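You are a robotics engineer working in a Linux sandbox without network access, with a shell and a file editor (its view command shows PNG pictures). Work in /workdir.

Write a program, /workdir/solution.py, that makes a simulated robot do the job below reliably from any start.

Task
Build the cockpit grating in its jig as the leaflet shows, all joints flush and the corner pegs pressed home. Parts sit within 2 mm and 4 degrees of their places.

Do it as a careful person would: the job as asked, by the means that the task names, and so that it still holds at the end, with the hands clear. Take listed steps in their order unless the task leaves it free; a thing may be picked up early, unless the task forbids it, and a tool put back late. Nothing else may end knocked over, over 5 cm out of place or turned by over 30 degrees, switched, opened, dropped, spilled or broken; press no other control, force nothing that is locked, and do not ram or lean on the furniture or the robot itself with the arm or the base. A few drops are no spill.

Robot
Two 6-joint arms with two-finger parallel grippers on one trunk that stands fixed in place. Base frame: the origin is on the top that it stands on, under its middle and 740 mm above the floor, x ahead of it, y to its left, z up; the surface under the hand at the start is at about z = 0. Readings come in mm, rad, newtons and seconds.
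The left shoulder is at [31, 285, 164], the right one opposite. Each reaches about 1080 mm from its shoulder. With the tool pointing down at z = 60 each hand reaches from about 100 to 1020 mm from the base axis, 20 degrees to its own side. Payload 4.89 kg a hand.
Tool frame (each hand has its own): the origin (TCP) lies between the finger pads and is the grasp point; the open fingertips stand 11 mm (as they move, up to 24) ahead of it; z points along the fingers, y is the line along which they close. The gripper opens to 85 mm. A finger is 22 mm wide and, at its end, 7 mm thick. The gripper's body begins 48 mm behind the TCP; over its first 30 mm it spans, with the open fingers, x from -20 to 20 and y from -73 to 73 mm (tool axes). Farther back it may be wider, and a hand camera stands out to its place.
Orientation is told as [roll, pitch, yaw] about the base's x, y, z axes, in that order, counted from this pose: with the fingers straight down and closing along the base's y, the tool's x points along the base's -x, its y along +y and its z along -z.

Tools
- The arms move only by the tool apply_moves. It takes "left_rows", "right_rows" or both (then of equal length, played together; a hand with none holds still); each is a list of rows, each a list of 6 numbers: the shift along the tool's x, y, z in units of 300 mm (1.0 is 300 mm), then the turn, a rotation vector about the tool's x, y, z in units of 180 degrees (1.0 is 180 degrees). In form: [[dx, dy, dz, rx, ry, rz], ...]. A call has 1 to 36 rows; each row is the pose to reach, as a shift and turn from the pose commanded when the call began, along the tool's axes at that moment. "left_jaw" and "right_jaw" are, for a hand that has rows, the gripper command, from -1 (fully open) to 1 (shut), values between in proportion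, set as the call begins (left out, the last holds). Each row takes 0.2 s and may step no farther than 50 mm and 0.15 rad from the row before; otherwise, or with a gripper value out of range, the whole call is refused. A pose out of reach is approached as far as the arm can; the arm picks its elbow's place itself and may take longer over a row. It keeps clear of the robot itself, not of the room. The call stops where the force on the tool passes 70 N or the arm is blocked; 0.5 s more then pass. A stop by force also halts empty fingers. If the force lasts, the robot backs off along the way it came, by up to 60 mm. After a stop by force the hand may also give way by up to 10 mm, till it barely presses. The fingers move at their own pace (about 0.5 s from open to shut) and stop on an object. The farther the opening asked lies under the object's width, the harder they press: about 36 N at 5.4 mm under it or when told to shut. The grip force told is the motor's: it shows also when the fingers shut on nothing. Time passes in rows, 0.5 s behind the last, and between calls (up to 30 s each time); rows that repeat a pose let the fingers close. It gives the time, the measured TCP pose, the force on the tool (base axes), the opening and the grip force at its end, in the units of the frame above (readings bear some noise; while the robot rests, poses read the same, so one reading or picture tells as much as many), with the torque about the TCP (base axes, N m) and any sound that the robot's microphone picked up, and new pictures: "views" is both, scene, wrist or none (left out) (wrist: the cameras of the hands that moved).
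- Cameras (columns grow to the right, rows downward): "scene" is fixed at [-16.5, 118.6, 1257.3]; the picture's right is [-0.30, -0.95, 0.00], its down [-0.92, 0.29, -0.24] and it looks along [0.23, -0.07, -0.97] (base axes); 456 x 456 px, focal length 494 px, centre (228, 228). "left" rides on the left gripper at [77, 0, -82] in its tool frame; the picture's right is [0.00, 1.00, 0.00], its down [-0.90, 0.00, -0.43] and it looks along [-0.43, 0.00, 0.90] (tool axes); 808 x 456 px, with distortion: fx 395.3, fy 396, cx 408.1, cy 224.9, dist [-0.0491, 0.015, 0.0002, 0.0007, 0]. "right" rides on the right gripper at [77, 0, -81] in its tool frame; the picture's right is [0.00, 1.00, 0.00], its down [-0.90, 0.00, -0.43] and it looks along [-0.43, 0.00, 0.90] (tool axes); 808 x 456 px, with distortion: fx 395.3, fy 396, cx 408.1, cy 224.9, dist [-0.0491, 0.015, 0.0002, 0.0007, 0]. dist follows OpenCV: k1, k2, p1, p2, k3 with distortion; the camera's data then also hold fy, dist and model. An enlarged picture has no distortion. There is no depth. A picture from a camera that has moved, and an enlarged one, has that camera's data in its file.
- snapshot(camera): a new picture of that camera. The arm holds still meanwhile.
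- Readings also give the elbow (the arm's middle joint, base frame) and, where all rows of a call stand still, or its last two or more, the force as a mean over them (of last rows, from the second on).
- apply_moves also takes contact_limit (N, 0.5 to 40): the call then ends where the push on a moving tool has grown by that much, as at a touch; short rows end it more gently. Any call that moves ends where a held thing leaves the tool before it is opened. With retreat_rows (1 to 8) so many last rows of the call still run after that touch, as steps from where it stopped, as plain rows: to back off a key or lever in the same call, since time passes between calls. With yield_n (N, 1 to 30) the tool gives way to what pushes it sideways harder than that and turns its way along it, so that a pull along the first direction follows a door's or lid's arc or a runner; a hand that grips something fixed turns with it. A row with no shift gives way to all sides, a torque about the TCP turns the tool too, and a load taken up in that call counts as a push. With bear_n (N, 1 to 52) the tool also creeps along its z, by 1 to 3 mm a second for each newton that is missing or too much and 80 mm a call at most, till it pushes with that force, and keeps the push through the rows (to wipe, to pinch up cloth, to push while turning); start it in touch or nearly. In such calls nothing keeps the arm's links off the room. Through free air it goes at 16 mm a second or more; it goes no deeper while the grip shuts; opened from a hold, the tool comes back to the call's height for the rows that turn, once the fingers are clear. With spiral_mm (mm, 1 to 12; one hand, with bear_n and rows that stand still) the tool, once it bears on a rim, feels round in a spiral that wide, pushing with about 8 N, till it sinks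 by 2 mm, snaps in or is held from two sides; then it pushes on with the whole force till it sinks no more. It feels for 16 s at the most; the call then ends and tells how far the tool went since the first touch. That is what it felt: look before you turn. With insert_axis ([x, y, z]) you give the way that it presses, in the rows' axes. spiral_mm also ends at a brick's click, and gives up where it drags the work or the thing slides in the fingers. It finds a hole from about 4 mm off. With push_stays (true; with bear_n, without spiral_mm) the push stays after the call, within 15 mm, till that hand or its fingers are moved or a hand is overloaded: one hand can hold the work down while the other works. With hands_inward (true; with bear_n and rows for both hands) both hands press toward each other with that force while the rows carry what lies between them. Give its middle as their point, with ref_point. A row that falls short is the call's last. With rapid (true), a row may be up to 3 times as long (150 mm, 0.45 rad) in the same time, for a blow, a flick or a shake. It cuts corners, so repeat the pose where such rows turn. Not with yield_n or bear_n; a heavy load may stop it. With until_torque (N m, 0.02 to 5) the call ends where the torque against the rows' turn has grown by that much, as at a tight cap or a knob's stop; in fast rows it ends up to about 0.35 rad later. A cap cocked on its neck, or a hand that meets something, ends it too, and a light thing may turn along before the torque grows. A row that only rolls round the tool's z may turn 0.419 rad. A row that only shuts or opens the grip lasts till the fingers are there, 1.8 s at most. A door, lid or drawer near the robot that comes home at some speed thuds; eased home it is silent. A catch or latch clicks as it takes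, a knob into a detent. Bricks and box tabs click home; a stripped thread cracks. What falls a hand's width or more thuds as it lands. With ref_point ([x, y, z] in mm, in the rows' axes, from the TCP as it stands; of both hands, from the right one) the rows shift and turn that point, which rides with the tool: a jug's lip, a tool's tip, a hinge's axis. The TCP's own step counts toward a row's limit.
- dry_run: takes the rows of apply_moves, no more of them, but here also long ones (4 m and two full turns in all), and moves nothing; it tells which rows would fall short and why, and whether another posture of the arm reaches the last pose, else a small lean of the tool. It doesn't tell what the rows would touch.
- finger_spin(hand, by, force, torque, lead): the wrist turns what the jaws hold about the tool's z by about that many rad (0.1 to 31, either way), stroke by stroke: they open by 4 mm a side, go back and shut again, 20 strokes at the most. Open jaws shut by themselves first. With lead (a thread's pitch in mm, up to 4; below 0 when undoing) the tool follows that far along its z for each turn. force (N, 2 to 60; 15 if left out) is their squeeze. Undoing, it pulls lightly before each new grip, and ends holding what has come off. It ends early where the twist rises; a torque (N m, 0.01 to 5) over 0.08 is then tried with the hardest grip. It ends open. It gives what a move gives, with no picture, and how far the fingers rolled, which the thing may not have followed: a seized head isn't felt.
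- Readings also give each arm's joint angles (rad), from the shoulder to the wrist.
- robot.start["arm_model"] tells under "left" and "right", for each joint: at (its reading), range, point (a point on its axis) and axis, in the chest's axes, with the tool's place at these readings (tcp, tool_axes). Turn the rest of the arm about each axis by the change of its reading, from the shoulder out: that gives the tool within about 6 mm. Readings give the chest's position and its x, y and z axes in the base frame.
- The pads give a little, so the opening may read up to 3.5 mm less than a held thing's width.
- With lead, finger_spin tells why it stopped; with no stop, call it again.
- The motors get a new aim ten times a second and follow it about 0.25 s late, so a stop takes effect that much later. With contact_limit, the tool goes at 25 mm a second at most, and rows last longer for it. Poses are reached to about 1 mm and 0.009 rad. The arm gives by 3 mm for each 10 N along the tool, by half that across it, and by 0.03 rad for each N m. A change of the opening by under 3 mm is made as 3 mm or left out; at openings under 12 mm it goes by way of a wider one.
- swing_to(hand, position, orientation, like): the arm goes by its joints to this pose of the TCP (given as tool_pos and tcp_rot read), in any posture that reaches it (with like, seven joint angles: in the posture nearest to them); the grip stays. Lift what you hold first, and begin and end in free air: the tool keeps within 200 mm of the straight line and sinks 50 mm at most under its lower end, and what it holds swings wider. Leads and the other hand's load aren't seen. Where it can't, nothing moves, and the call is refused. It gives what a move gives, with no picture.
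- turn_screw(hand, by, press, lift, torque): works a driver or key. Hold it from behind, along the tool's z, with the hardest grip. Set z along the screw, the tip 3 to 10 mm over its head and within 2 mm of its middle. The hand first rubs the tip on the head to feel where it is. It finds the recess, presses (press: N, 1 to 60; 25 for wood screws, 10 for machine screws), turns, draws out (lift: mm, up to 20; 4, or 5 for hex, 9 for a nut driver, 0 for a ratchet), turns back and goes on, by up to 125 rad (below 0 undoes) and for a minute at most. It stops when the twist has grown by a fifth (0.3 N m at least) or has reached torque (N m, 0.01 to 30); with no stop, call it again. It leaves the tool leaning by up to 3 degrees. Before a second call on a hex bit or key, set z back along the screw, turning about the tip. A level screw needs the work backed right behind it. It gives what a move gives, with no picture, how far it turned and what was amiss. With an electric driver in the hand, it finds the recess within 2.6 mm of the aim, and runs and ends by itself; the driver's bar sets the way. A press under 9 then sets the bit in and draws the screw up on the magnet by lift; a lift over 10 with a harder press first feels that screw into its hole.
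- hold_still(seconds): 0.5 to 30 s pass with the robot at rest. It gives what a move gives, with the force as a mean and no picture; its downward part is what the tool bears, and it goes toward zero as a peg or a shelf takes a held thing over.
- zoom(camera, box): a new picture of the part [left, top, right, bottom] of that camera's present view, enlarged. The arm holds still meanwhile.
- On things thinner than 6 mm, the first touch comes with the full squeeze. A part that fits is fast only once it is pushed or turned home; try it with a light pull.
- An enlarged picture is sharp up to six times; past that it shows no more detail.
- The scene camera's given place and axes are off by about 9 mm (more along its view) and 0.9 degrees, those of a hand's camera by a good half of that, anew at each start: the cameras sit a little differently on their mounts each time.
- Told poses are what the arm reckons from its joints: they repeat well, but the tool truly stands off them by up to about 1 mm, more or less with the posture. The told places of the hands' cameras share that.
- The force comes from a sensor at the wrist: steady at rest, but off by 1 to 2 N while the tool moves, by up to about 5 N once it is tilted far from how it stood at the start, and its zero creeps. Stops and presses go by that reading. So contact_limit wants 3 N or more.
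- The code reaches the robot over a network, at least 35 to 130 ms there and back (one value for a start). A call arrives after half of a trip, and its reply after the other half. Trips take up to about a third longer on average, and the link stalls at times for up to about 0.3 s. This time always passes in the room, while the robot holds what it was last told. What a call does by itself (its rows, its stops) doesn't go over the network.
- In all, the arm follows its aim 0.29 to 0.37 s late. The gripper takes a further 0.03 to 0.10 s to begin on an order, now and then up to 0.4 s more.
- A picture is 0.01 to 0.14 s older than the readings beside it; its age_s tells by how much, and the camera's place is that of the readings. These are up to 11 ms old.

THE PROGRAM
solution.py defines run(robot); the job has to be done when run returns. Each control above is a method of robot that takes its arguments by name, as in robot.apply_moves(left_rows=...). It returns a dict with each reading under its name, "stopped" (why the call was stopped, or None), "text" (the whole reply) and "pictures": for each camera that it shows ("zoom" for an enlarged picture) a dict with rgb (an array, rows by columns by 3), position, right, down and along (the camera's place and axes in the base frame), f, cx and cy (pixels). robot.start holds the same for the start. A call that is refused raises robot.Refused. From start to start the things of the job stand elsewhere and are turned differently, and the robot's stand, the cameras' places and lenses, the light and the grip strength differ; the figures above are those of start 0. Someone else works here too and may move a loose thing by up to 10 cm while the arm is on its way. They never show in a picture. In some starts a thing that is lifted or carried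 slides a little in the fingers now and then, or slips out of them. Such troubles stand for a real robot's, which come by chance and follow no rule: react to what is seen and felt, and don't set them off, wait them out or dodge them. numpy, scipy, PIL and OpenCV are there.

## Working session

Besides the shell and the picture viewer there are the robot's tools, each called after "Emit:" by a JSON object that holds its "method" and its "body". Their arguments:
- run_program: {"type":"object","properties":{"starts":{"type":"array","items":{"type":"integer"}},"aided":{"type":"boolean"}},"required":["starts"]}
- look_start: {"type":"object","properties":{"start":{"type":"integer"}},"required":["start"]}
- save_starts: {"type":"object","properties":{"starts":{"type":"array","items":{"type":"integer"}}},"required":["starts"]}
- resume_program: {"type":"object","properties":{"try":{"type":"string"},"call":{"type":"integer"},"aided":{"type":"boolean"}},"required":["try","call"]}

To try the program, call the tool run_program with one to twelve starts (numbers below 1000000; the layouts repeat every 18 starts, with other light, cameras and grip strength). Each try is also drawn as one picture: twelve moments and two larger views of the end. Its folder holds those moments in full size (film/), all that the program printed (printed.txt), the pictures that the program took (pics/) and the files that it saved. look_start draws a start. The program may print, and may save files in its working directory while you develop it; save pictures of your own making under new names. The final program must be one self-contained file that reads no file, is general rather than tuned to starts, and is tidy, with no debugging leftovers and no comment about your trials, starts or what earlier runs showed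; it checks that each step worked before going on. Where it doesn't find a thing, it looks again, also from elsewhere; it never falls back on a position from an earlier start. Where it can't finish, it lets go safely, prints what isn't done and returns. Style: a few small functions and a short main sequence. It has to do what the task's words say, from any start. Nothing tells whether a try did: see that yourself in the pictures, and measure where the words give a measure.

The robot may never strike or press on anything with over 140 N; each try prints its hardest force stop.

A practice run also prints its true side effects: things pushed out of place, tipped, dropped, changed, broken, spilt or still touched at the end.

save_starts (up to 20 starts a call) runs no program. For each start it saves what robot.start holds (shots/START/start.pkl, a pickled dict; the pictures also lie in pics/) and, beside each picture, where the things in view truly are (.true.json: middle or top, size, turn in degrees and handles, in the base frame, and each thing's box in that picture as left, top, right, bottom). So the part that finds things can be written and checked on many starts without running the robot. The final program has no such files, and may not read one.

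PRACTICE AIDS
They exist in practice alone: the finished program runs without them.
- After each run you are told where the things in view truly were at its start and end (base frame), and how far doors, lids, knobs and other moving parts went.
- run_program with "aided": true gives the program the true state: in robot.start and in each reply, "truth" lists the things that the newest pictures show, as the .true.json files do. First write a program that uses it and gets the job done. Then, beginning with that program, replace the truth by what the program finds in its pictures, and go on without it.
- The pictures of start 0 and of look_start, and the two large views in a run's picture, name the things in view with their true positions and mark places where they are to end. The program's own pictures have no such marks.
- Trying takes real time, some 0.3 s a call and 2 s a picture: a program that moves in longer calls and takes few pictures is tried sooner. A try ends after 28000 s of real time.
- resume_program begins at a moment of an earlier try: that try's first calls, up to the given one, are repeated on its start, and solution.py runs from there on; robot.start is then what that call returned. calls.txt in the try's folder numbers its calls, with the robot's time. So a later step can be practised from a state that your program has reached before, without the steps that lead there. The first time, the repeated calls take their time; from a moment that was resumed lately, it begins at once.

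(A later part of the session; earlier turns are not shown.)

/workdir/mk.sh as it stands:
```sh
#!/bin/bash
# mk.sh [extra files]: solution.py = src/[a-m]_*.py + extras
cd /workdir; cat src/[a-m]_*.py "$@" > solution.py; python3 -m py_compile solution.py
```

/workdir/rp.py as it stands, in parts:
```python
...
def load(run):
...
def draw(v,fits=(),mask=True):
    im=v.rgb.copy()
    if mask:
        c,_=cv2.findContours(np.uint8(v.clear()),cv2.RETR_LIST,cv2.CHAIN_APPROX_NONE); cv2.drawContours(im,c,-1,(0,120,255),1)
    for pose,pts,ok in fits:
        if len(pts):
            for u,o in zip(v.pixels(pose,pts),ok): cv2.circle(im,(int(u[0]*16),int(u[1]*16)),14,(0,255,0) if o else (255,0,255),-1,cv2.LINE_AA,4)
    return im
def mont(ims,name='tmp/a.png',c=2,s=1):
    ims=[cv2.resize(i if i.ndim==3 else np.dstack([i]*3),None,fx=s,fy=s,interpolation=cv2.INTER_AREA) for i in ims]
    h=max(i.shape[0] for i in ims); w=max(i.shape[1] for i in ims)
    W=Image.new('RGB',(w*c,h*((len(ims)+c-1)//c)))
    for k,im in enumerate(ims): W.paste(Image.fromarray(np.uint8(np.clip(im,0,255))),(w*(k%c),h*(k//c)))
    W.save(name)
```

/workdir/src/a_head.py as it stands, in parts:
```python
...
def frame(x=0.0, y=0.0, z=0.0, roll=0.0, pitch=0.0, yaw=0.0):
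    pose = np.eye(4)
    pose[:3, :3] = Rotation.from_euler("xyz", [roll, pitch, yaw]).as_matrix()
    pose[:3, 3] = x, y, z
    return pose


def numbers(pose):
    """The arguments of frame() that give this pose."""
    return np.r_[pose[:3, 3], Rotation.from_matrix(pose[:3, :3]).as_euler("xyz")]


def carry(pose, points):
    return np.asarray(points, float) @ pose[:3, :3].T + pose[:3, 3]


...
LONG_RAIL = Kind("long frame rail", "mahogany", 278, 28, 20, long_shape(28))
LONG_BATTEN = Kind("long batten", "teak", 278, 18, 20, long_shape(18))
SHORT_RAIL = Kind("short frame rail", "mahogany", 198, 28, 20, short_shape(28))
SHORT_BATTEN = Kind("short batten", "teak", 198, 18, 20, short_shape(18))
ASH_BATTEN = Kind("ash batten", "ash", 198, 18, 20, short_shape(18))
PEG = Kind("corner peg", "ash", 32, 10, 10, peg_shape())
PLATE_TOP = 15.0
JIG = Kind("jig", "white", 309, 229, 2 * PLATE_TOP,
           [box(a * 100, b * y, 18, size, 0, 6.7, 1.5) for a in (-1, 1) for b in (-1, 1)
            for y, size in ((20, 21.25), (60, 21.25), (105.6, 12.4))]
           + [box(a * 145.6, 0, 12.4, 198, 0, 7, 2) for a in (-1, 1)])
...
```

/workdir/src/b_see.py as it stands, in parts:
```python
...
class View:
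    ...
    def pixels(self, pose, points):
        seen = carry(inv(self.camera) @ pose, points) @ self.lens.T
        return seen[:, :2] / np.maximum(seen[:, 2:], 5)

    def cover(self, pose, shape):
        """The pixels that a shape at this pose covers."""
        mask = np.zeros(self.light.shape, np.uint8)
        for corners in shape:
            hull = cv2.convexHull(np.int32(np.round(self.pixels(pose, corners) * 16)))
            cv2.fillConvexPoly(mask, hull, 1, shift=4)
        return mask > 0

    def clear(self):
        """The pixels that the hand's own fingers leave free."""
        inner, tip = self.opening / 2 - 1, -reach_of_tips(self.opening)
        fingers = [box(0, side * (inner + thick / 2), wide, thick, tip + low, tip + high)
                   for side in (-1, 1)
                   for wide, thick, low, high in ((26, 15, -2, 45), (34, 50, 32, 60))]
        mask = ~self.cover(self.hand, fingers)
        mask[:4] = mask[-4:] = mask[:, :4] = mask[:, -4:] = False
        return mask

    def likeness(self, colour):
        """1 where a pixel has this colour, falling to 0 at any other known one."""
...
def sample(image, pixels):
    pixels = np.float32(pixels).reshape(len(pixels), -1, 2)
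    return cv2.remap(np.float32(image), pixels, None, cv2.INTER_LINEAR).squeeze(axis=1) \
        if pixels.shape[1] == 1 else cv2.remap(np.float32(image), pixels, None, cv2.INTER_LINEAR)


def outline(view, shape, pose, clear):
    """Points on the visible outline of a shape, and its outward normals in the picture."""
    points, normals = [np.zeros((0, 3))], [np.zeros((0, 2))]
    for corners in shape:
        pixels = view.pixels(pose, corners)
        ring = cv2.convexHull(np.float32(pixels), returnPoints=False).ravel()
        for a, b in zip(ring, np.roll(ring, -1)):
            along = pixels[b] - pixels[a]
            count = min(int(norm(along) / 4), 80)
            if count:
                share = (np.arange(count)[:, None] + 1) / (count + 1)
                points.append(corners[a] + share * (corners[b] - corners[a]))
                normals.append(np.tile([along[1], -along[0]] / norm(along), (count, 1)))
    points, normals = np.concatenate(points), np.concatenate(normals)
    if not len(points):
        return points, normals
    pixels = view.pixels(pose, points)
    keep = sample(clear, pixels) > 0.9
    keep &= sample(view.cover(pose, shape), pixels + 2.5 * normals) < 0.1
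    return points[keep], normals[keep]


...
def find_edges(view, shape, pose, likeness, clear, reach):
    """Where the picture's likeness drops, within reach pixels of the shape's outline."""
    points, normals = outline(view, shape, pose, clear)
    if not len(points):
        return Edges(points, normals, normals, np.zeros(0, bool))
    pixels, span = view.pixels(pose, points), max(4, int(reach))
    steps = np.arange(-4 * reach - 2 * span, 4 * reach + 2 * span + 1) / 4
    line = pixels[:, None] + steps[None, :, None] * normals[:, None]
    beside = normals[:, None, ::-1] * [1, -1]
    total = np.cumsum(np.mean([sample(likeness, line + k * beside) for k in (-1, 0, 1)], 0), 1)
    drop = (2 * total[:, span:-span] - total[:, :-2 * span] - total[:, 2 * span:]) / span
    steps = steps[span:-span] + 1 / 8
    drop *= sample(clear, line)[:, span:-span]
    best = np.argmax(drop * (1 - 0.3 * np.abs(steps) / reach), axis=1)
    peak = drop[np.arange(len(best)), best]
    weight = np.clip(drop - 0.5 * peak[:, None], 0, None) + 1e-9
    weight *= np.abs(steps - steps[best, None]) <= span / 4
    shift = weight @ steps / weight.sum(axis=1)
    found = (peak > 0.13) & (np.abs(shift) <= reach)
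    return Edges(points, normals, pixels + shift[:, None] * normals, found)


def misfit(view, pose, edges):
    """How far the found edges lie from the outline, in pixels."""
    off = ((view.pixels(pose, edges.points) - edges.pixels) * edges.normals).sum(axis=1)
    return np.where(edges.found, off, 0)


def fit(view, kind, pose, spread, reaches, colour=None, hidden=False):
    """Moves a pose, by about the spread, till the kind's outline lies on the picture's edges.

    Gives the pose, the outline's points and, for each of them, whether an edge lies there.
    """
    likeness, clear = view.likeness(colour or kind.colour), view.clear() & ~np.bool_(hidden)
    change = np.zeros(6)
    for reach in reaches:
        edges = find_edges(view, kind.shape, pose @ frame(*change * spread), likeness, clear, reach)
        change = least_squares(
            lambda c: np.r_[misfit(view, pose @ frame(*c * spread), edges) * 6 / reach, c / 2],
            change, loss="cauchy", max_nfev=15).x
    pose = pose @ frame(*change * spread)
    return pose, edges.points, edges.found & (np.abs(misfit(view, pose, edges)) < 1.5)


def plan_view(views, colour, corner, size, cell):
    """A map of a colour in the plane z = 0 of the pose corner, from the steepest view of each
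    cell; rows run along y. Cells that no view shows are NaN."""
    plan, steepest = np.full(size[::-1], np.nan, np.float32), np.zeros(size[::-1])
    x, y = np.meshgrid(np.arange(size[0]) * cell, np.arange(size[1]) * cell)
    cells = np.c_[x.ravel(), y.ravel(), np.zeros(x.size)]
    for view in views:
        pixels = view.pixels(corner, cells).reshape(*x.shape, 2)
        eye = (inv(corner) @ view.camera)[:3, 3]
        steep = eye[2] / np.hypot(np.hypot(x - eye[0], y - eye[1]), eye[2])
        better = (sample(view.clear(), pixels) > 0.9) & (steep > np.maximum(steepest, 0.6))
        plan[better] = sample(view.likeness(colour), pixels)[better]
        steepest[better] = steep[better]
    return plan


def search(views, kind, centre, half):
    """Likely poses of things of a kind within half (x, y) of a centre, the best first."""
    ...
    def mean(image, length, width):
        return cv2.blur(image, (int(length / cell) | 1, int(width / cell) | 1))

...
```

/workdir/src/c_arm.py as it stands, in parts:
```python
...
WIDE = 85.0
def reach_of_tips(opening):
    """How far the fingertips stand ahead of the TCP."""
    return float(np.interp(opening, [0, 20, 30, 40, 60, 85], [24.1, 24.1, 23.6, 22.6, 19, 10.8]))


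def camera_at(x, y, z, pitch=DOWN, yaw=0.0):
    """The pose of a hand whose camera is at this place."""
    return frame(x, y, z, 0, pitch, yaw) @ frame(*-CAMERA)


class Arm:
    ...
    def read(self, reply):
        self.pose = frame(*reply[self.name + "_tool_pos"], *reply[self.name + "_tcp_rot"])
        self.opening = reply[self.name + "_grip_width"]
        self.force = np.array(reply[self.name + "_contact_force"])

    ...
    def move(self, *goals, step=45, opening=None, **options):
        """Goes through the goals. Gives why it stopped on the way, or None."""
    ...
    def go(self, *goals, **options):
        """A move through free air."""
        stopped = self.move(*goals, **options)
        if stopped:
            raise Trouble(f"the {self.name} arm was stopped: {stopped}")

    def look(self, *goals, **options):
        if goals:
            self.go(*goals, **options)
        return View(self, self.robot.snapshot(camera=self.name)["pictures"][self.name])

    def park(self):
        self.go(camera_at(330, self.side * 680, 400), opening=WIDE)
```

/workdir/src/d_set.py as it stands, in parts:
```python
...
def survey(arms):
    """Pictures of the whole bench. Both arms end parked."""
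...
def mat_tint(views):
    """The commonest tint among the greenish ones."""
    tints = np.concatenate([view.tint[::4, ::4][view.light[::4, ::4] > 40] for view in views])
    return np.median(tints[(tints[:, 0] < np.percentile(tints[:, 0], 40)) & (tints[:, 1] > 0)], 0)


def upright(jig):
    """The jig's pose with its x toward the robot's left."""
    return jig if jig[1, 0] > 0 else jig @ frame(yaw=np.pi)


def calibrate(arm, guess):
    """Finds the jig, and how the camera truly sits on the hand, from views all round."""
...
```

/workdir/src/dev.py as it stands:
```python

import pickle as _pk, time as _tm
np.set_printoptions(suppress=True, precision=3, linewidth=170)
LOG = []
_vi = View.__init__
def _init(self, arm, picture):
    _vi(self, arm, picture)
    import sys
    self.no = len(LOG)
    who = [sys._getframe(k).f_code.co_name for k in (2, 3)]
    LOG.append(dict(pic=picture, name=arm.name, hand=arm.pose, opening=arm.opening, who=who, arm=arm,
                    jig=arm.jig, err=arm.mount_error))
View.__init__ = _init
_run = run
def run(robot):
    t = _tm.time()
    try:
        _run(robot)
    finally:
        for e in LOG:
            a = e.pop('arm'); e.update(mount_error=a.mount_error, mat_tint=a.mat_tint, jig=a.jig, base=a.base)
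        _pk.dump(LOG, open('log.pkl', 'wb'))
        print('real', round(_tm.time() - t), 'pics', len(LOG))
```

View /workdir/tmp/a.png

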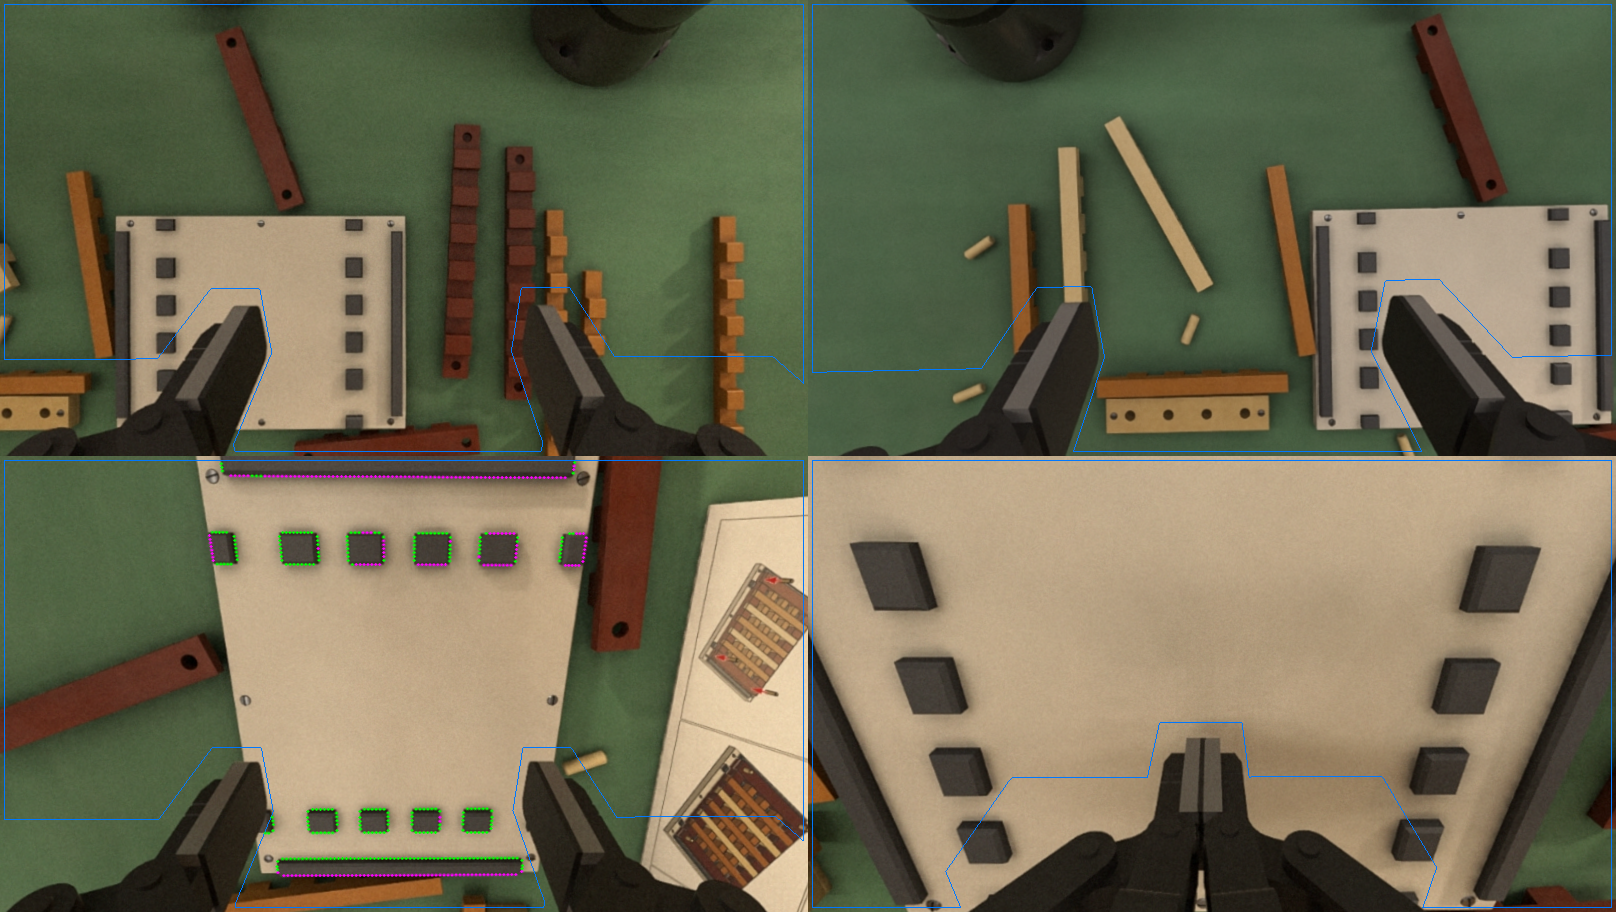

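```bash
cd /workdir; python3 - <<'EOF'
s=open('src/b_see.py').read()
s=s.replace("max(4, int(reach))","max(6, int(reach))").replace("(peak > 0.13)","(peak > 0.1)")
s=s.replace("((26, 15, -2, 45), (34, 50, 32, 60))","((25, 10, -1, 12), (25, 16, 8, 45), (34, 45, 40, 60))")
s=s.replace('''    pixels = np.float32(pixels).reshape(len(pixels), -1, 2)
    return cv2.remap(np.float32(image), pixels, None, cv2.INTER_LINEAR).squeeze(axis=1) \\
        if pixels.shape[1] == 1 else cv2.remap(np.float32(image), pixels, None, cv2.INTER_LINEAR)
''','''    grid = np.float32(pixels).reshape(len(pixels), -1, 2)
    return cv2.remap(np.float32(image), grid, None, cv2.INTER_LINEAR).reshape(pixels.shape[:-1])
''')
s+='''
ON_THE_MAT = np.array([4, 4, 0.2, 0.002, 0.002, 0.06])


def agrees(kind, points, on_edge, ends=2):
    """Whether both sides of an outline, and so many of its ends, lie on edges."""
    at_end = np.abs(points[:, 0]) > kind.length / 2 - 0.01 - (kind is PEG)
    shares = [on_edge[at_end & (points[:, 0] * sign > 0)] for sign in (-1, 1)]
    sides = [on_edge[~at_end & (points[:, 1] * sign > 0)] for sign in (-1, 1)]
    return (all(len(s) and s.mean() > 0.5 for s in sides)
            and sum(len(s) > 0 and s.mean() >= 0.5 for s in shares) >= ends)


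def things(views, kind, centre, half):
    """The poses of the things of a kind that the views show lying within half of a centre."""
    poses = []
    for guess in search(views, kind, centre, half):
        for view in sorted(views, key=lambda v: norm((v.camera - guess)[:2, 3]))[:3]:
            pose, points, on_edge = fit(view, kind, guess, ON_THE_MAT, (6, 4, 2))
            if agrees(kind, points, on_edge):
                poses.append(pose)
                break
    return poses

'''
open('src/b_see.py','w').write(s)
s=open('src/c_arm.py').read()
s=s.replace('''    def look(self, *goals''','''    def trim(self, goal):
        """Goes to a goal as closely as the arm's steps allow."""
        self.go(goal)
        for _ in range(3):
            off = numbers(goal) - numbers(self.pose)
            off *= np.abs(off) > [0.6, 0.6, 0.7, 0.006, 0.006, 0.005]
            if not off.any():
                break
            self.go(frame(*numbers(self.aim) + off))

    def sink(self, depth, force=5):
        """Goes straight down till it touches. Gives whether it did."""
        return bool(self.move(above(self.aim, -depth), step=4, contact_limit=force))

    def look(self, *goals''')
s=s.replace('''def camera_at(''','''def above(pose, height):
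    return frame(z=height) @ pose


def camera_at(''')
open('src/c_arm.py','w').write(s)
EOF
cat > src/x_exp.py <<'EOF'

def P(*a): print(*[numbers(x).round(3) if isinstance(x, np.ndarray) and x.shape == (4, 4) else x for x in a])
FLIP = frame(yaw=np.pi)
def take(arm, kind, part):
    view = arm.look(camera_at(max(part[0, 3], 290), part[1, 3], 400), opening=WIDE)
    part = min(things([view], kind, part[:2, 3], (260, 260)), key=lambda p: norm((p - part)[:2, 3]))
    if part[0, 0] < 0: part = part @ FLIP
    tips = 13.5 if kind.length < 200 else 3
    held = frame(kind.length / 2 + (inv(view.hand) @ view.camera)[0, 3] + 2, 0, -tips - reach_of_tips(kind.width))
    grip = part @ inv(held)
    view = arm.look(above(grip, 120), above(grip, 40), opening=kind.width + 8)
    p2, pts, ok = fit(view, kind, part, ON_THE_MAT, (12, 6, 3, 2))
    P('hover', inv(part) @ p2, ok.mean().round(2), agrees(kind, pts, ok, 1))
    part = p2; grip = part @ inv(held)
    arm.trim(above(grip, 22 - tips + 3))
    t = arm.sink(arm.pose[2, 3] - grip[2, 3], 6)
    held = inv(arm.pose) @ part
    arm.move(opening=0); arm.move()
    P('grip', t, held, arm.opening, arm.force)
    held = frame(held[0, 3], 0, held[2, 3])
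    arm.go(above(arm.aim, 48), step=25)
    return held

def put(arm, kind, slot, held):
    part = arm.pose @ held
    if (slot[:3, 0] @ part[:3, 0]) < 0: slot = slot @ FLIP
    corridor = part.copy(); corridor[0, 3] = arm.jig[0, 3]
    over = slot @ frame(-12 if kind.length < 200 else 0, 0, 24)
    view = arm.look(corridor @ inv(held), above(over, 9) @ inv(held), over @ inv(held), step=35)
    part, pts, ok = fit(view, kind, arm.pose @ held, np.array([5, 0.7, 1, 0.005, 0.03, 0.01]), (30, 12, 5, 3, 2))
    P('inhand', inv(held) @ inv(arm.pose) @ part, ok.mean().round(2), agrees(kind, pts, ok, 1))
    hid = view.cover(part, kind.shape)
    for k, s in DONE: hid |= view.cover(arm.jig @ s, k.shape)
    j, pts, ok = fit(view, JIG, arm.jig, np.array([1, 1, 0.3, 0.001, 0.001, 0.003]), (6, 3, 2), 'dark', cv2.dilate(np.uint8(hid), np.ones((9, 9))))
    P('jig', inv(slot) @ j @ inv(arm.jig) @ slot, len(ok), ok.sum())
    held = inv(arm.pose) @ part
    goal = slot @ inv(held)
    arm.go(above(goal, 24))
    arm.trim(above(goal, 13 if kind.length < 200 else 10))
    P('above', inv(slot) @ arm.pose @ held)
    t = arm.sink(14)
    P('sunk', t, inv(slot) @ arm.pose @ held, arm.force)
    arm.move(opening=kind.width + 7)
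    arm.go(above(arm.aim, 35))
    arm.look()
    arm.go(opening=0)
    for x in ((20, -100, 100) if kind.length > 200 else (0, -75, 75)):
        top = slot @ frame(x, 0, 20 + 24.1)
        arm.go(above(top, 14))
        t = arm.sink(20); z = arm.pose[2, 3] - top[2, 3]
        t = arm.sink(12, 20)
        P('press', x, round(z, 1), round(arm.pose[2, 3] - top[2, 3], 1), arm.force)
        arm.go(above(top, 14))
    arm.go(above(top, 100))
DONE = []
def run(robot):
    arms = [Arm(robot, "left"), Arm(robot, "right")]
    for arm in arms:
        arm.go(frame(min(arm.pose[0, 3], 500), arm.side * max(arm.side * arm.pose[1, 3], 100), 330))
    arms[1].park()
    views = survey(arms)
    for arm in arms:
        arm.mat_tint = mat_tint([v for v in views if v.arm is arm])
    jigs = search(views, JIG, (380, 0), (300, 600))
    for arm in arms:
        calibrate(arm, upright(jigs[0]) @ frame(z=PLATE_TOP))
        arm.park()
    H = np.pi / 2
    for kind, slots in ((LONG_RAIL, [frame(0, y) for y in (-85, 85)]), (LONG_BATTEN, [frame(0, y) for y in (-40, 0, 40)]),
                        (SHORT_RAIL, [frame(x, yaw=H) for x in (125, -125)]), (SHORT_BATTEN, [frame(x, yaw=H) for x in (80, 0, -80)]),
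                        (ASH_BATTEN, [frame(x, yaw=H) for x in (40, -40)])):
        found = things(views, kind, (360, 0), (400, 950))
        P(kind.name, [(numbers(p)[[0, 1, 5]] * [1, 1, 57.3]).round().astype(int).tolist() for p in found])
        arm = arms[kind.length < 200]
        if kind is SHORT_RAIL: arms[0].park()
        for slot, part in zip(slots, found):
            put(arm, kind, arm.jig @ slot, take(arm, kind, part))
            DONE.append((kind, slot))
    arm.look(camera_at(*arm.jig[:2, 3] + [30, 0], 300), opening=WIDE)
EOF
./mk.sh src/x_exp.py src/dev.py
cat > t.py <<'EOF'
from rp import *
import time
V=load(9)[:8]
for kind in (LONG_RAIL, LONG_BATTEN, SHORT_RAIL, SHORT_BATTEN, ASH_BATTEN, PEG):
    t=time.time(); print(kind.name, [(numbers(p)[[0, 1, 5]] * [1, 1, 57.3]).round(1).tolist() for p in things(V, kind, (360, 0), (400, 950))],time.time()-t)
EOF
python3 t.py
```

```text
long frame rail [[319.1, 269.6, -2.8]] 0.39617466926574707
long batten [] 0.5718035697937012
short frame rail [[176.4, 46.7, 19.6], [532.3, 187.0, -84.9]] 0.3039119243621826
short batten [[457.9, -233.0, -89.2], [331.0, -127.1, 8.8]] 0.7846310138702393
ash batten [[269.5, -262.1, 28.0]] 0.7697560787200928
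corner peg [] 3.4048850536346436
```

```bash
cd /workdir; cat > t.py <<'EOF'
from rp import *
V=load(9)[:8]
F={i:[] for i in range(8)}
for kind in (LONG_RAIL, LONG_BATTEN, SHORT_BATTEN, ASH_BATTEN, PEG):
    for g in search(V,kind,(360,0),(400,950))[:5]:
        for view in sorted(V, key=lambda v: norm((v.camera - g)[:2, 3]))[:3]:
            pose,pts,ok=fit(view,kind,g,ON_THE_MAT,(6,4,2)); F[V.index(view)].append((pose,pts,ok))
            if len(ok) and ok.mean()>.4: print(kind.name,V.index(view),(numbers(pose)[[0,1,5]]*[1,1,57.3]).round(1),len(ok),ok.mean().round(2),agrees(kind,pts,ok))
mont([draw(V[i],F[i]) for i in (0,3,4,7)])
EOF
python3 t.py
```

```text
long frame rail 1 [343.4 333.4  -0.2] 104 0.66 False
long frame rail 0 [345.5 340.9  -0.2] 79 0.77 False
long frame rail 2 [341.  323.8  -0.4] 116 0.66 False
long frame rail 1 [319.1 269.6  -2.8] 184 0.97 True
long frame rail 0 [318.8 269.4  -2.9] 90 0.96 False
long frame rail 2 [318.3 265.4  -1.9] 152 0.8 True
long batten 3 [479.7 410.   -2. ] 136 0.98 False
long batten 0 [483.5 417.8  -2.9] 131 0.96 False
long batten 2 [479.6 409.6  -1.4] 21 1.0 False
long batten 0 [412.5 372.   -0.1] 105 1.0 False
long batten 1 [413.1 371.5   0.2] 46 1.0 False
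long batten 3 [412.1 371.    0.3] 115 0.98 False
long batten 3 [418.7 562.8   0.4] 161 1.0 False
long batten 2 [419.6 562.4   0.5] 174 0.99 False
long batten 0 [421.6 574.8  -1.5] 121 0.95 False
short batten 4 [ 457.9 -233.   -89.2] 132 0.92 True
short batten 5 [ 458.7 -232.9  -89.7] 98 0.95 True
short batten 7 [ 458.5 -233.   -90. ] 91 0.9 False
short batten 5 [ 331.  -127.1    8.8] 112 0.91 True
short batten 4 [ 332.5 -125.7    7.7] 45 1.0 False
short batten 1 [ 331.4 -128.8    8.7] 102 0.84 True
short batten 6 [ 365.9 -405.1    1. ] 46 1.0 False
short batten 7 [ 365.7 -405.8    0.8] 65 1.0 False
short batten 5 [ 365.7 -413.1    0.9] 58 1.0 False
short batten 3 [450.2 412.   -3.4] 109 0.44 False
short batten 2 [438.3 410.5  -4.6] 17 0.94 False
short batten 3 [456.1 563.1   0.5] 145 0.89 False
short batten 2 [453.1 562.7   0.6] 121 0.92 False
ash batten 5 [ 269.5 -262.1   28. ] 103 0.88 True
ash batten 4 [ 269.8 -262.2   26.6] 3 1.0 False
ash batten 6 [ 271.4 -278.2   32.3] 109 0.97 True
ash batten 5 [ 306.7 -356.5    1.1] 70 0.57 False
ash batten 4 [ 308.9 -356.1    1. ] 37 0.57 False
ash batten 6 [ 313.6 -374.1    1.2] 92 0.89 False
ash batten 0 [664.8 460.6  85.3] 78 0.41 False
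corner peg 4 [ 475.8 -310.   -88.5] 14 0.5 False
corner peg 5 [ 481.2 -310.   -90.1] 13 0.46 False
corner peg 7 [ 476.5 -310.   -88.6] 14 0.5 False
corner peg 3 [688.5 643.   88.4] 12 0.5 False
corner peg 4 [537.5  -6.5  21.5] 12 0.5 False
corner peg 0 [537.6  -6.7  21.5] 13 0.54 False
corner peg 5 [536.5  -3.9  21.1] 7 0.57 False
corner peg 4 [ 406.  -237.2  -21.4] 16 0.62 False
corner peg 5 [ 406.  -237.4  -21.8] 14 0.57 False
corner peg 7 [ 406.1 -236.9  -21.4] 16 0.75 False
corner peg 7 [ 466.7 -473.6  -62.7] 14 0.71 False
corner peg 6 [ 467.6 -473.2  -68. ] 13 0.54 False
corner peg 4 [ 466.3 -473.8  -62.3] 12 0.5 False
```

View /workdir/tmp/a.png

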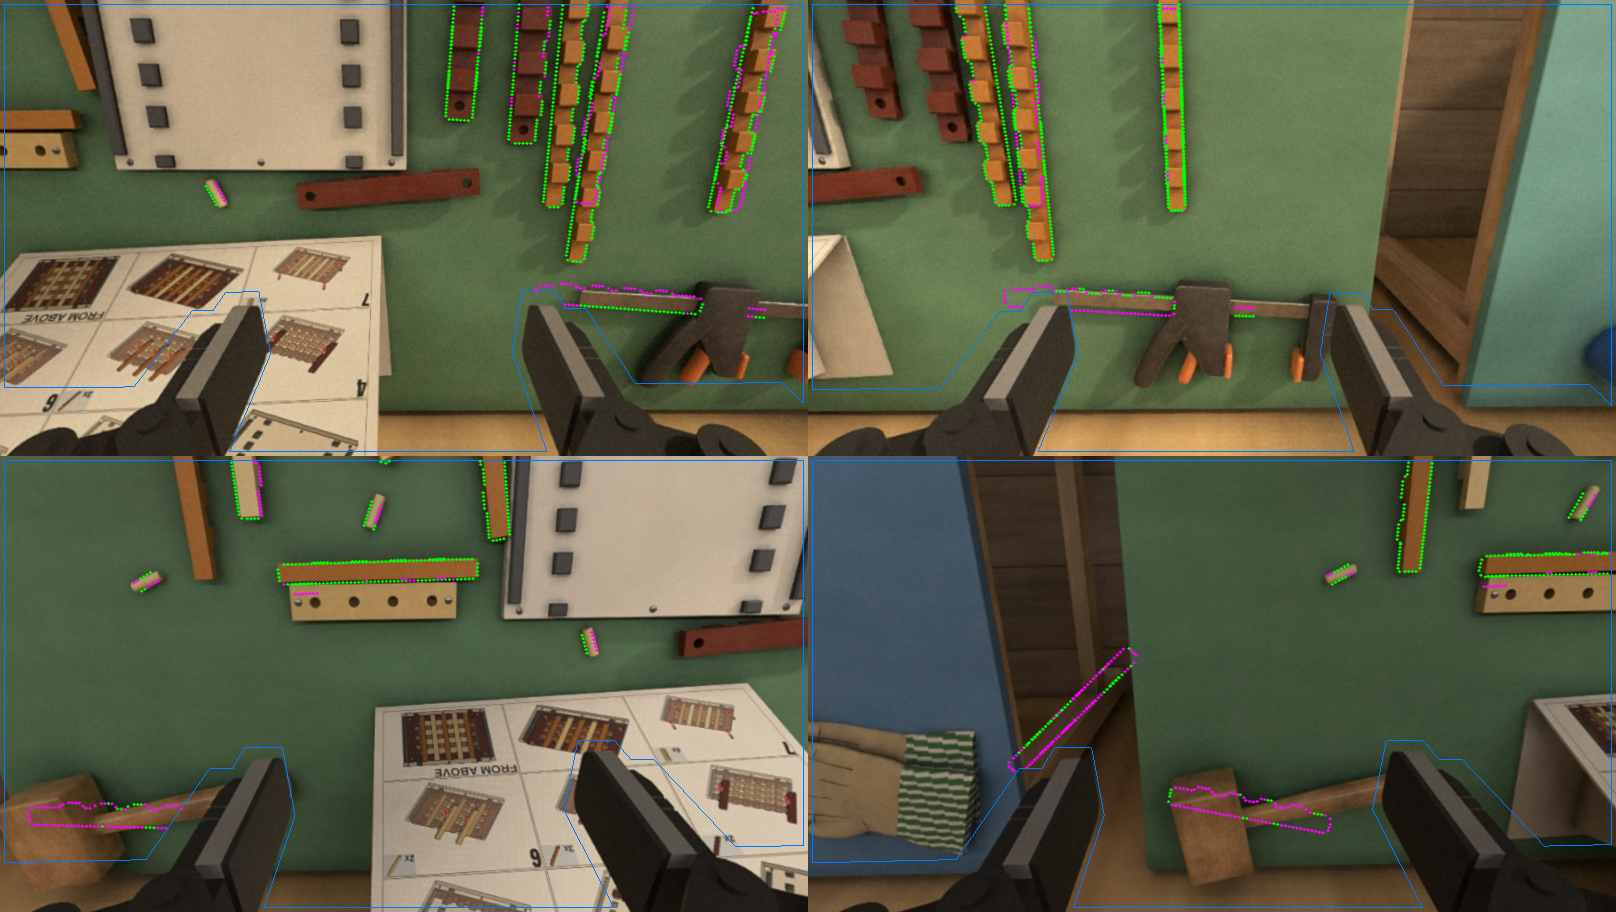

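```bash
cd /workdir; cat > t.py <<'EOF'
from rp import *
import geo
V=load(9)
print({k:v for k,v in V[0].e['pic'].items() if k!='rgb'})
for name in ('left','right'):
    S=[]
    for i,v in enumerate(V):
        if v.arm.name!=name: continue
        pose,pts,ok=fit(v,JIG,v.arm.jig,np.array([5,5,5,.01,.01,.02]),(14,10,6,3,2,2),'dark')
        if ok.sum()>80 and ok.mean()>.6:
            e=find_edges(v,JIG.shape,pose,v.likeness('dark'),v.clear(),2)
            print(i,len(ok),ok.mean().round(2),numbers(inv(v.arm.jig)@pose),np.median(abs(misfit(v,pose,e)[e.found])).round(3)); S.append((v,e,pose))
    def f(x,free):
        r=[]
        for k,(v,e,pose) in enumerate(S):
            P=carry(inv(v.camera)@pose@frame(*x[6+6*k:][:6]*[1,1,1,.01,.01,.01]),e.points); u=P[:,:2]/P[:,2:]; r2=(u**2).sum(1)[:,None]
            u=u*(1+free[0]*x[0]/100+free[1]*x[1]/100*r2+free[2]*x[2]/100*r2**2)*[1,1+free[3]*x[3]/100]*np.diag(v.lens)[:2]+v.lens[:2,2]+x[4:6]*free[4]
            r.append((((u-e.pixels)*e.normals).sum(1))[e.found])
        return np.concatenate(r)
    for free in ([0,0,0,0,0],[1,0,0,0,0],[1,1,0,0,0],[1,1,1,1,1]):
        s=least_squares(f,np.zeros(6+6*len(S)),args=(free,),loss='cauchy',f_scale=.3); print(free,s.x[:6],s.cost,np.median(abs(s.fun)))
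EOF
python3 t.py
```

```text
{'position': array([450.2, 200.9, 428.6]), 'right': array([ 0.002,  1.   , -0.001]), 'down': array([ 0.958, -0.002,  0.288]), 'along': array([ 0.288, -0.002, -0.958]), 'f': 395.3, 'cx': 408.1, 'cy': 224.9, 'fy': 396.0, 'dist': array([-0.049,  0.015,  0.   ,  0.001,  0.   ]), 'model': 'radial', 'age_s': 0.05}
0 299 0.85 [ 0.537  0.016  0.083  0.001 -0.002 -0.001] 0.156
1 317 0.87 [ 0.176  0.141 -0.468  0.001  0.    -0.   ] 0.081
2 81 1.0 [ 2.121 -1.288  1.933 -0.013  0.002  0.014] 0.081
8 466 0.73 [ 0.154  0.148 -0.144  0.001 -0.002  0.001] 0.107
9 480 0.84 [ 0.043  0.019  0.244  0.    -0.002  0.   ] 0.101
10 398 0.78 [-0.181 -0.202 -0.146  0.    -0.    -0.001] 0.116
11 478 0.84 [-0.022 -0.362 -0.451  0.    -0.    -0.   ] 0.121
12 606 0.84 [ 0.228 -0.276 -0.025  0.001 -0.001 -0.   ] 0.132
[0, 0, 0, 0, 0] [ 0.333 -0.219  0.218 -0.1    0.133 -0.204] 32.68247533183757 0.1096726357522618
[1, 0, 0, 0, 0] [ 0.288  0.036  0.003  0.029 -0.034 -0.022] 32.3669668327942 0.11242721878040765
[1, 1, 0, 0, 0] [ 0.217  0.154 -0.013  0.005  0.021 -0.009] 31.90341199455254 0.11230721188427858
[1, 1, 1, 1, 1] [ 1.806  0.119  0.023 -0.223 -0.468  5.587] 29.478009332309064 0.10793411357691468
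4 244 0.98 [ 0.018 -0.136  0.085 -0.001 -0.001  0.   ] 0.136
5 346 0.94 [ 0.049 -0.006  0.189 -0.    -0.003  0.   ] 0.101
13 472 0.72 [ 0.141  0.228 -0.03   0.001 -0.003  0.   ] 0.089
14 504 0.84 [ 0.225 -0.162  0.138 -0.001 -0.004  0.   ] 0.12
15 427 0.79 [-0.173  0.054 -0.187  0.    -0.001 -0.001] 0.1
16 440 0.81 [-0.174 -0.186 -0.147  0.002 -0.001  0.   ] 0.091
17 560 0.89 [ 0.346 -0.006 -0.086  0.    -0.001  0.   ] 0.138
[0, 0, 0, 0, 0] [ 0.    -2.145 -1.111  2.674 -2.805 -4.106] 32.4788842341743 0.11079923589223212
[1, 0, 0, 0, 0] [  0.362   6.861 -12.413   9.843  -7.645   2.704] 31.934144885854924 0.10780514287701837
[1, 1, 0, 0, 0] [ 0.341  0.066 -0.347 -5.974  5.701  5.187] 31.81074069935633 0.1100214733689619
[1, 1, 1, 1, 1] [ 1.63   0.053  0.012 -0.23  -0.563  4.964] 29.06727787105764 0.1024012248477025
```

```bash
cd /workdir; python3 - <<'EOF'
s=open('src/b_see.py').read()
a=s.index("    change = np.zeros(6)\n"); b=s.index("def plan_view")
s=s[:a]+'''    change = np.zeros(7)  # in units of the spread; the last one lets the outline swell

    def moved(c):
        return pose @ frame(*c[:6] * spread)

    def off(c):
        return misfit(view, moved(c), edges) + 0.3 * c[6] * edges.found

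    for reach in reaches:
        edges = find_edges(view, kind.shape, moved(change), likeness, clear, reach)
        slope = np.array([off(change + 0.01 * d) - off(change) for d in np.eye(7)]).T / 0.01
        for scale in (reach, reach / 3, reach / 5, reach / 5):
            error = off(change)
            weighted = slope.T * 2 / (1 + (error / scale) ** 2)
            change -= np.linalg.solve(weighted @ slope + np.eye(7), weighted @ error + change)
    return moved(change), edges.points, edges.found & (np.abs(off(change)) < 1.5)


'''+s[b:]
s=s.replace("np.array([4, 4, 0.2, 0.002, 0.002, 0.06])","np.array([4, 4, 0, 0, 0, 0.06])")
open('src/b_see.py','w').write(s)
EOF
cat > t.py <<'EOF'
from rp import *
V=load(9)[:8]
v=V[4]; c=lambda im: cv2.resize(np.float32(im)[0:200,120:620],None,fx=1.6,fy=1.6,interpolation=cv2.INTER_NEAREST)
mont([c(v.rgb),c(v.likeness('ash')*255),c((v.tint[...,0]-v.arm.mat_tint[0])*300),c((v.tint[...,1]-v.arm.mat_tint[1])*300+128)])
print((v.tint-v.arm.mat_tint)[56,364:386].T); print(v.light[56,364:386])
EOF
python3 t.py
```

```text
[[ 0.006  0.025  0.054  0.126  0.244  0.335  0.379  0.396  0.401  0.403  0.406  0.408  0.411  0.413  0.401  0.372  0.308  0.193  0.077  0.012 -0.007 -0.004]
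 [-0.014 -0.017 -0.007  0.024  0.039  0.019  0.014  0.025  0.03   0.035  0.039  0.037  0.038  0.044  0.049  0.051  0.057  0.055  0.02  -0.005 -0.014 -0.02 ]]
[ 69.342  67.038  64.524  64.515  75.958 100.938 124.759 136.616 140.882 142.031 140.571 137.578 131.858 122.598 110.783  92.676  70.598  55.292  52.797  56.246  60.2
  63.622]
```

View /workdir/tmp/a.png

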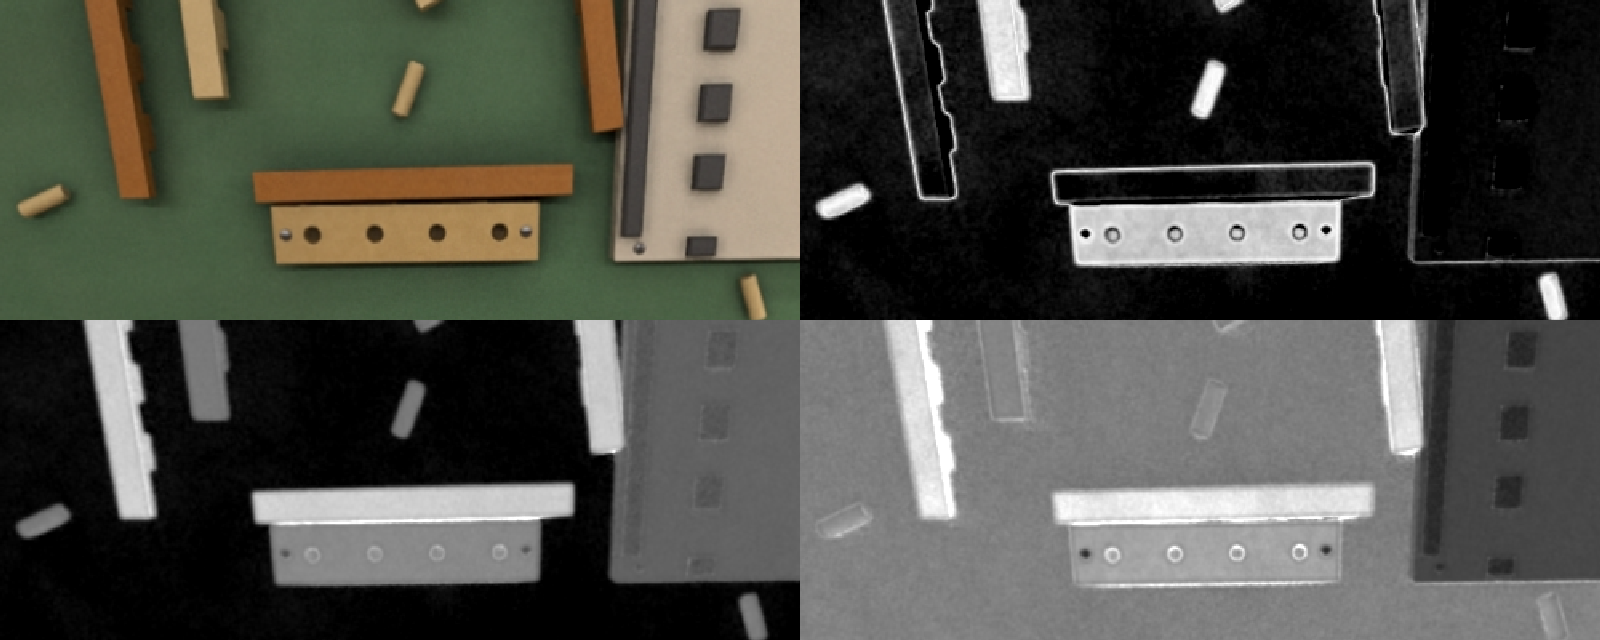

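```bash
cd /workdir; python3 - <<'EOF'
s=open('src/b_see.py').read()
s=s.replace("+ 0.3 * c[6] * edges.found","+ 0.6 * c[6] * edges.found")
a=s.index("def agrees")
s=s[:a]+'''def agrees(kind, points, on_edge):
    """Whether an outline lies on edges: both its sides, and the one or two ends in view."""
    at_end = np.abs(points[:, 0]) > kind.length / 2 - 0.01 - (kind is PEG)
    ends = [on_edge[at_end & (points[:, 0] * sign > 0)] for sign in (-1, 1)]
    sides = [on_edge[~at_end & (points[:, 1] * sign > 0)] for sign in (-1, 1)]
    shares = [end.mean() for end in ends if len(end)]
    return bool(shares) and min(shares) >= 0.5 and all(len(s) and s.mean() > 0.5 for s in sides)


def things(views, kind, centre, half):
    """The poses of the things of a kind that the views show lying within half of a centre."""
    poses = []
    for guess in search(views, kind, centre, half):
        near = sorted(views, key=lambda v: norm((v.camera - guess)[:2, 3]))[:3]
        view = max(near, key=lambda v: len(outline(v, kind.shape, guess, v.clear())[0]))
        pose, points, on_edge = fit(view, kind, guess, ON_THE_MAT, (6, 4, 2))
        if agrees(kind, points, on_edge):
            poses.append(pose)
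    return poses

'''
s=s.replace("count = min(int(norm(along) / 4), 80)","count = min(int(norm(along) / 3.5 + 0.5), 80)")
open('src/b_see.py','w').write(s)
EOF
sed -i 's/agrees(kind, pts, ok, 1)/agrees(kind, pts, ok)/' src/x_exp.py; ./mk.sh src/x_exp.py src/dev.py
cat > t.py <<'EOF'
from rp import *
import time
V=load(9)[:8]
for kind in (LONG_RAIL, LONG_BATTEN, SHORT_RAIL, SHORT_BATTEN, ASH_BATTEN, PEG):
    t=time.time(); print(kind.name, [(numbers(p)[[0, 1, 5]] * [1, 1, 57.3]).round(1).tolist() for p in things(V, kind, (360, 0), (400, 950))],time.time()-t)
EOF
python3 t.py
```

```text
long frame rail [[318.9, 267.9, -2.8]] 0.31421542167663574
long batten [[480.0, 410.2, -1.6], [412.0, 370.9, 0.5], [419.8, 562.4, 0.4]] 0.3879067897796631
short frame rail [[176.5, 51.0, 19.9], [530.5, 187.0, -85.0]] 0.2982659339904785
short batten [[331.1, -127.5, 9.0], [366.0, -408.5, 0.8]] 0.4466731548309326
ash batten [[269.7, -263.9, 28.0], [308.2, -355.2, 1.2]] 0.5820212364196777
corner peg [] 1.8298375606536865
```

```bash
cd /workdir; cat > t.py <<'EOF'
from rp import *
V=load(9)[:8]
ims=[]
for kind,ii in ((LONG_RAIL,[0]), (SHORT_BATTEN,[0]), (PEG,[2,3,4,5])):
    G=search(V,kind,(360,0),(400,950))
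    for i in ii:
        g=G[i]
        near = sorted(V, key=lambda v: norm((v.camera - g)[:2, 3]))[:3]
        view = max(near, key=lambda v: len(outline(v, kind.shape, g, v.clear())[0]))
        pose,pts,ok=fit(view,kind,g,ON_THE_MAT,(6,4,2))
        print(kind.name,V.index(view),(numbers(pose)[[0,1,5]]*[1,1,57.3]).round(1),len(ok),ok.mean().round(2),agrees(kind,pts,ok))
        if kind is PEG and i==2: print(np.c_[pts,ok].round(1).tolist())
        u=view.pixels(pose,[[0,0,0]])[0]; r=150 if kind is not PEG else 30
        ims.append(cv2.resize(cv2.getRectSubPix(draw(view,[(pose,pts,ok)]),(2*r,2*r),tuple(u)),(400,400)))
mont(ims,c=3)
EOF
python3 t.py
```

```text
long frame rail 2 [342.3 330.5  -0.4] 147 0.64 False
short batten 4 [ 459.4 -232.4  -89.4] 174 0.9 False
corner peg 0 [537.1  -5.4  21.5] 16 1.0 False
[[11.7, -4.3, 7.5, 1.0], [8.3, -4.3, 7.5, 1.0], [5.0, -4.3, 7.5, 1.0], [1.7, -4.3, 7.5, 1.0], [-1.7, -4.3, 7.5, 1.0], [-5.0, -4.3, 7.5, 1.0], [-8.3, -4.3, 7.5, 1.0], [-11.7, -4.3, 7.5, 1.0], [-11.7, 4.3, 2.5, 1.0], [-8.3, 4.3, 2.5, 1.0], [-5.0, 4.3, 2.5, 1.0], [-1.7, 4.3, 2.5, 1.0], [1.7, 4.3, 2.5, 1.0], [5.0, 4.3, 2.5, 1.0], [8.3, 4.3, 2.5, 1.0], [11.7, 4.3, 2.5, 1.0]]
corner peg 7 [ 404.4 -235.4  -22.7] 22 0.95 False
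corner peg 7 [ 466.7 -473.6  -66.8] 18 1.0 False
corner peg 6 [ 311.3 -458.2  -57.3] 16 1.0 False
```

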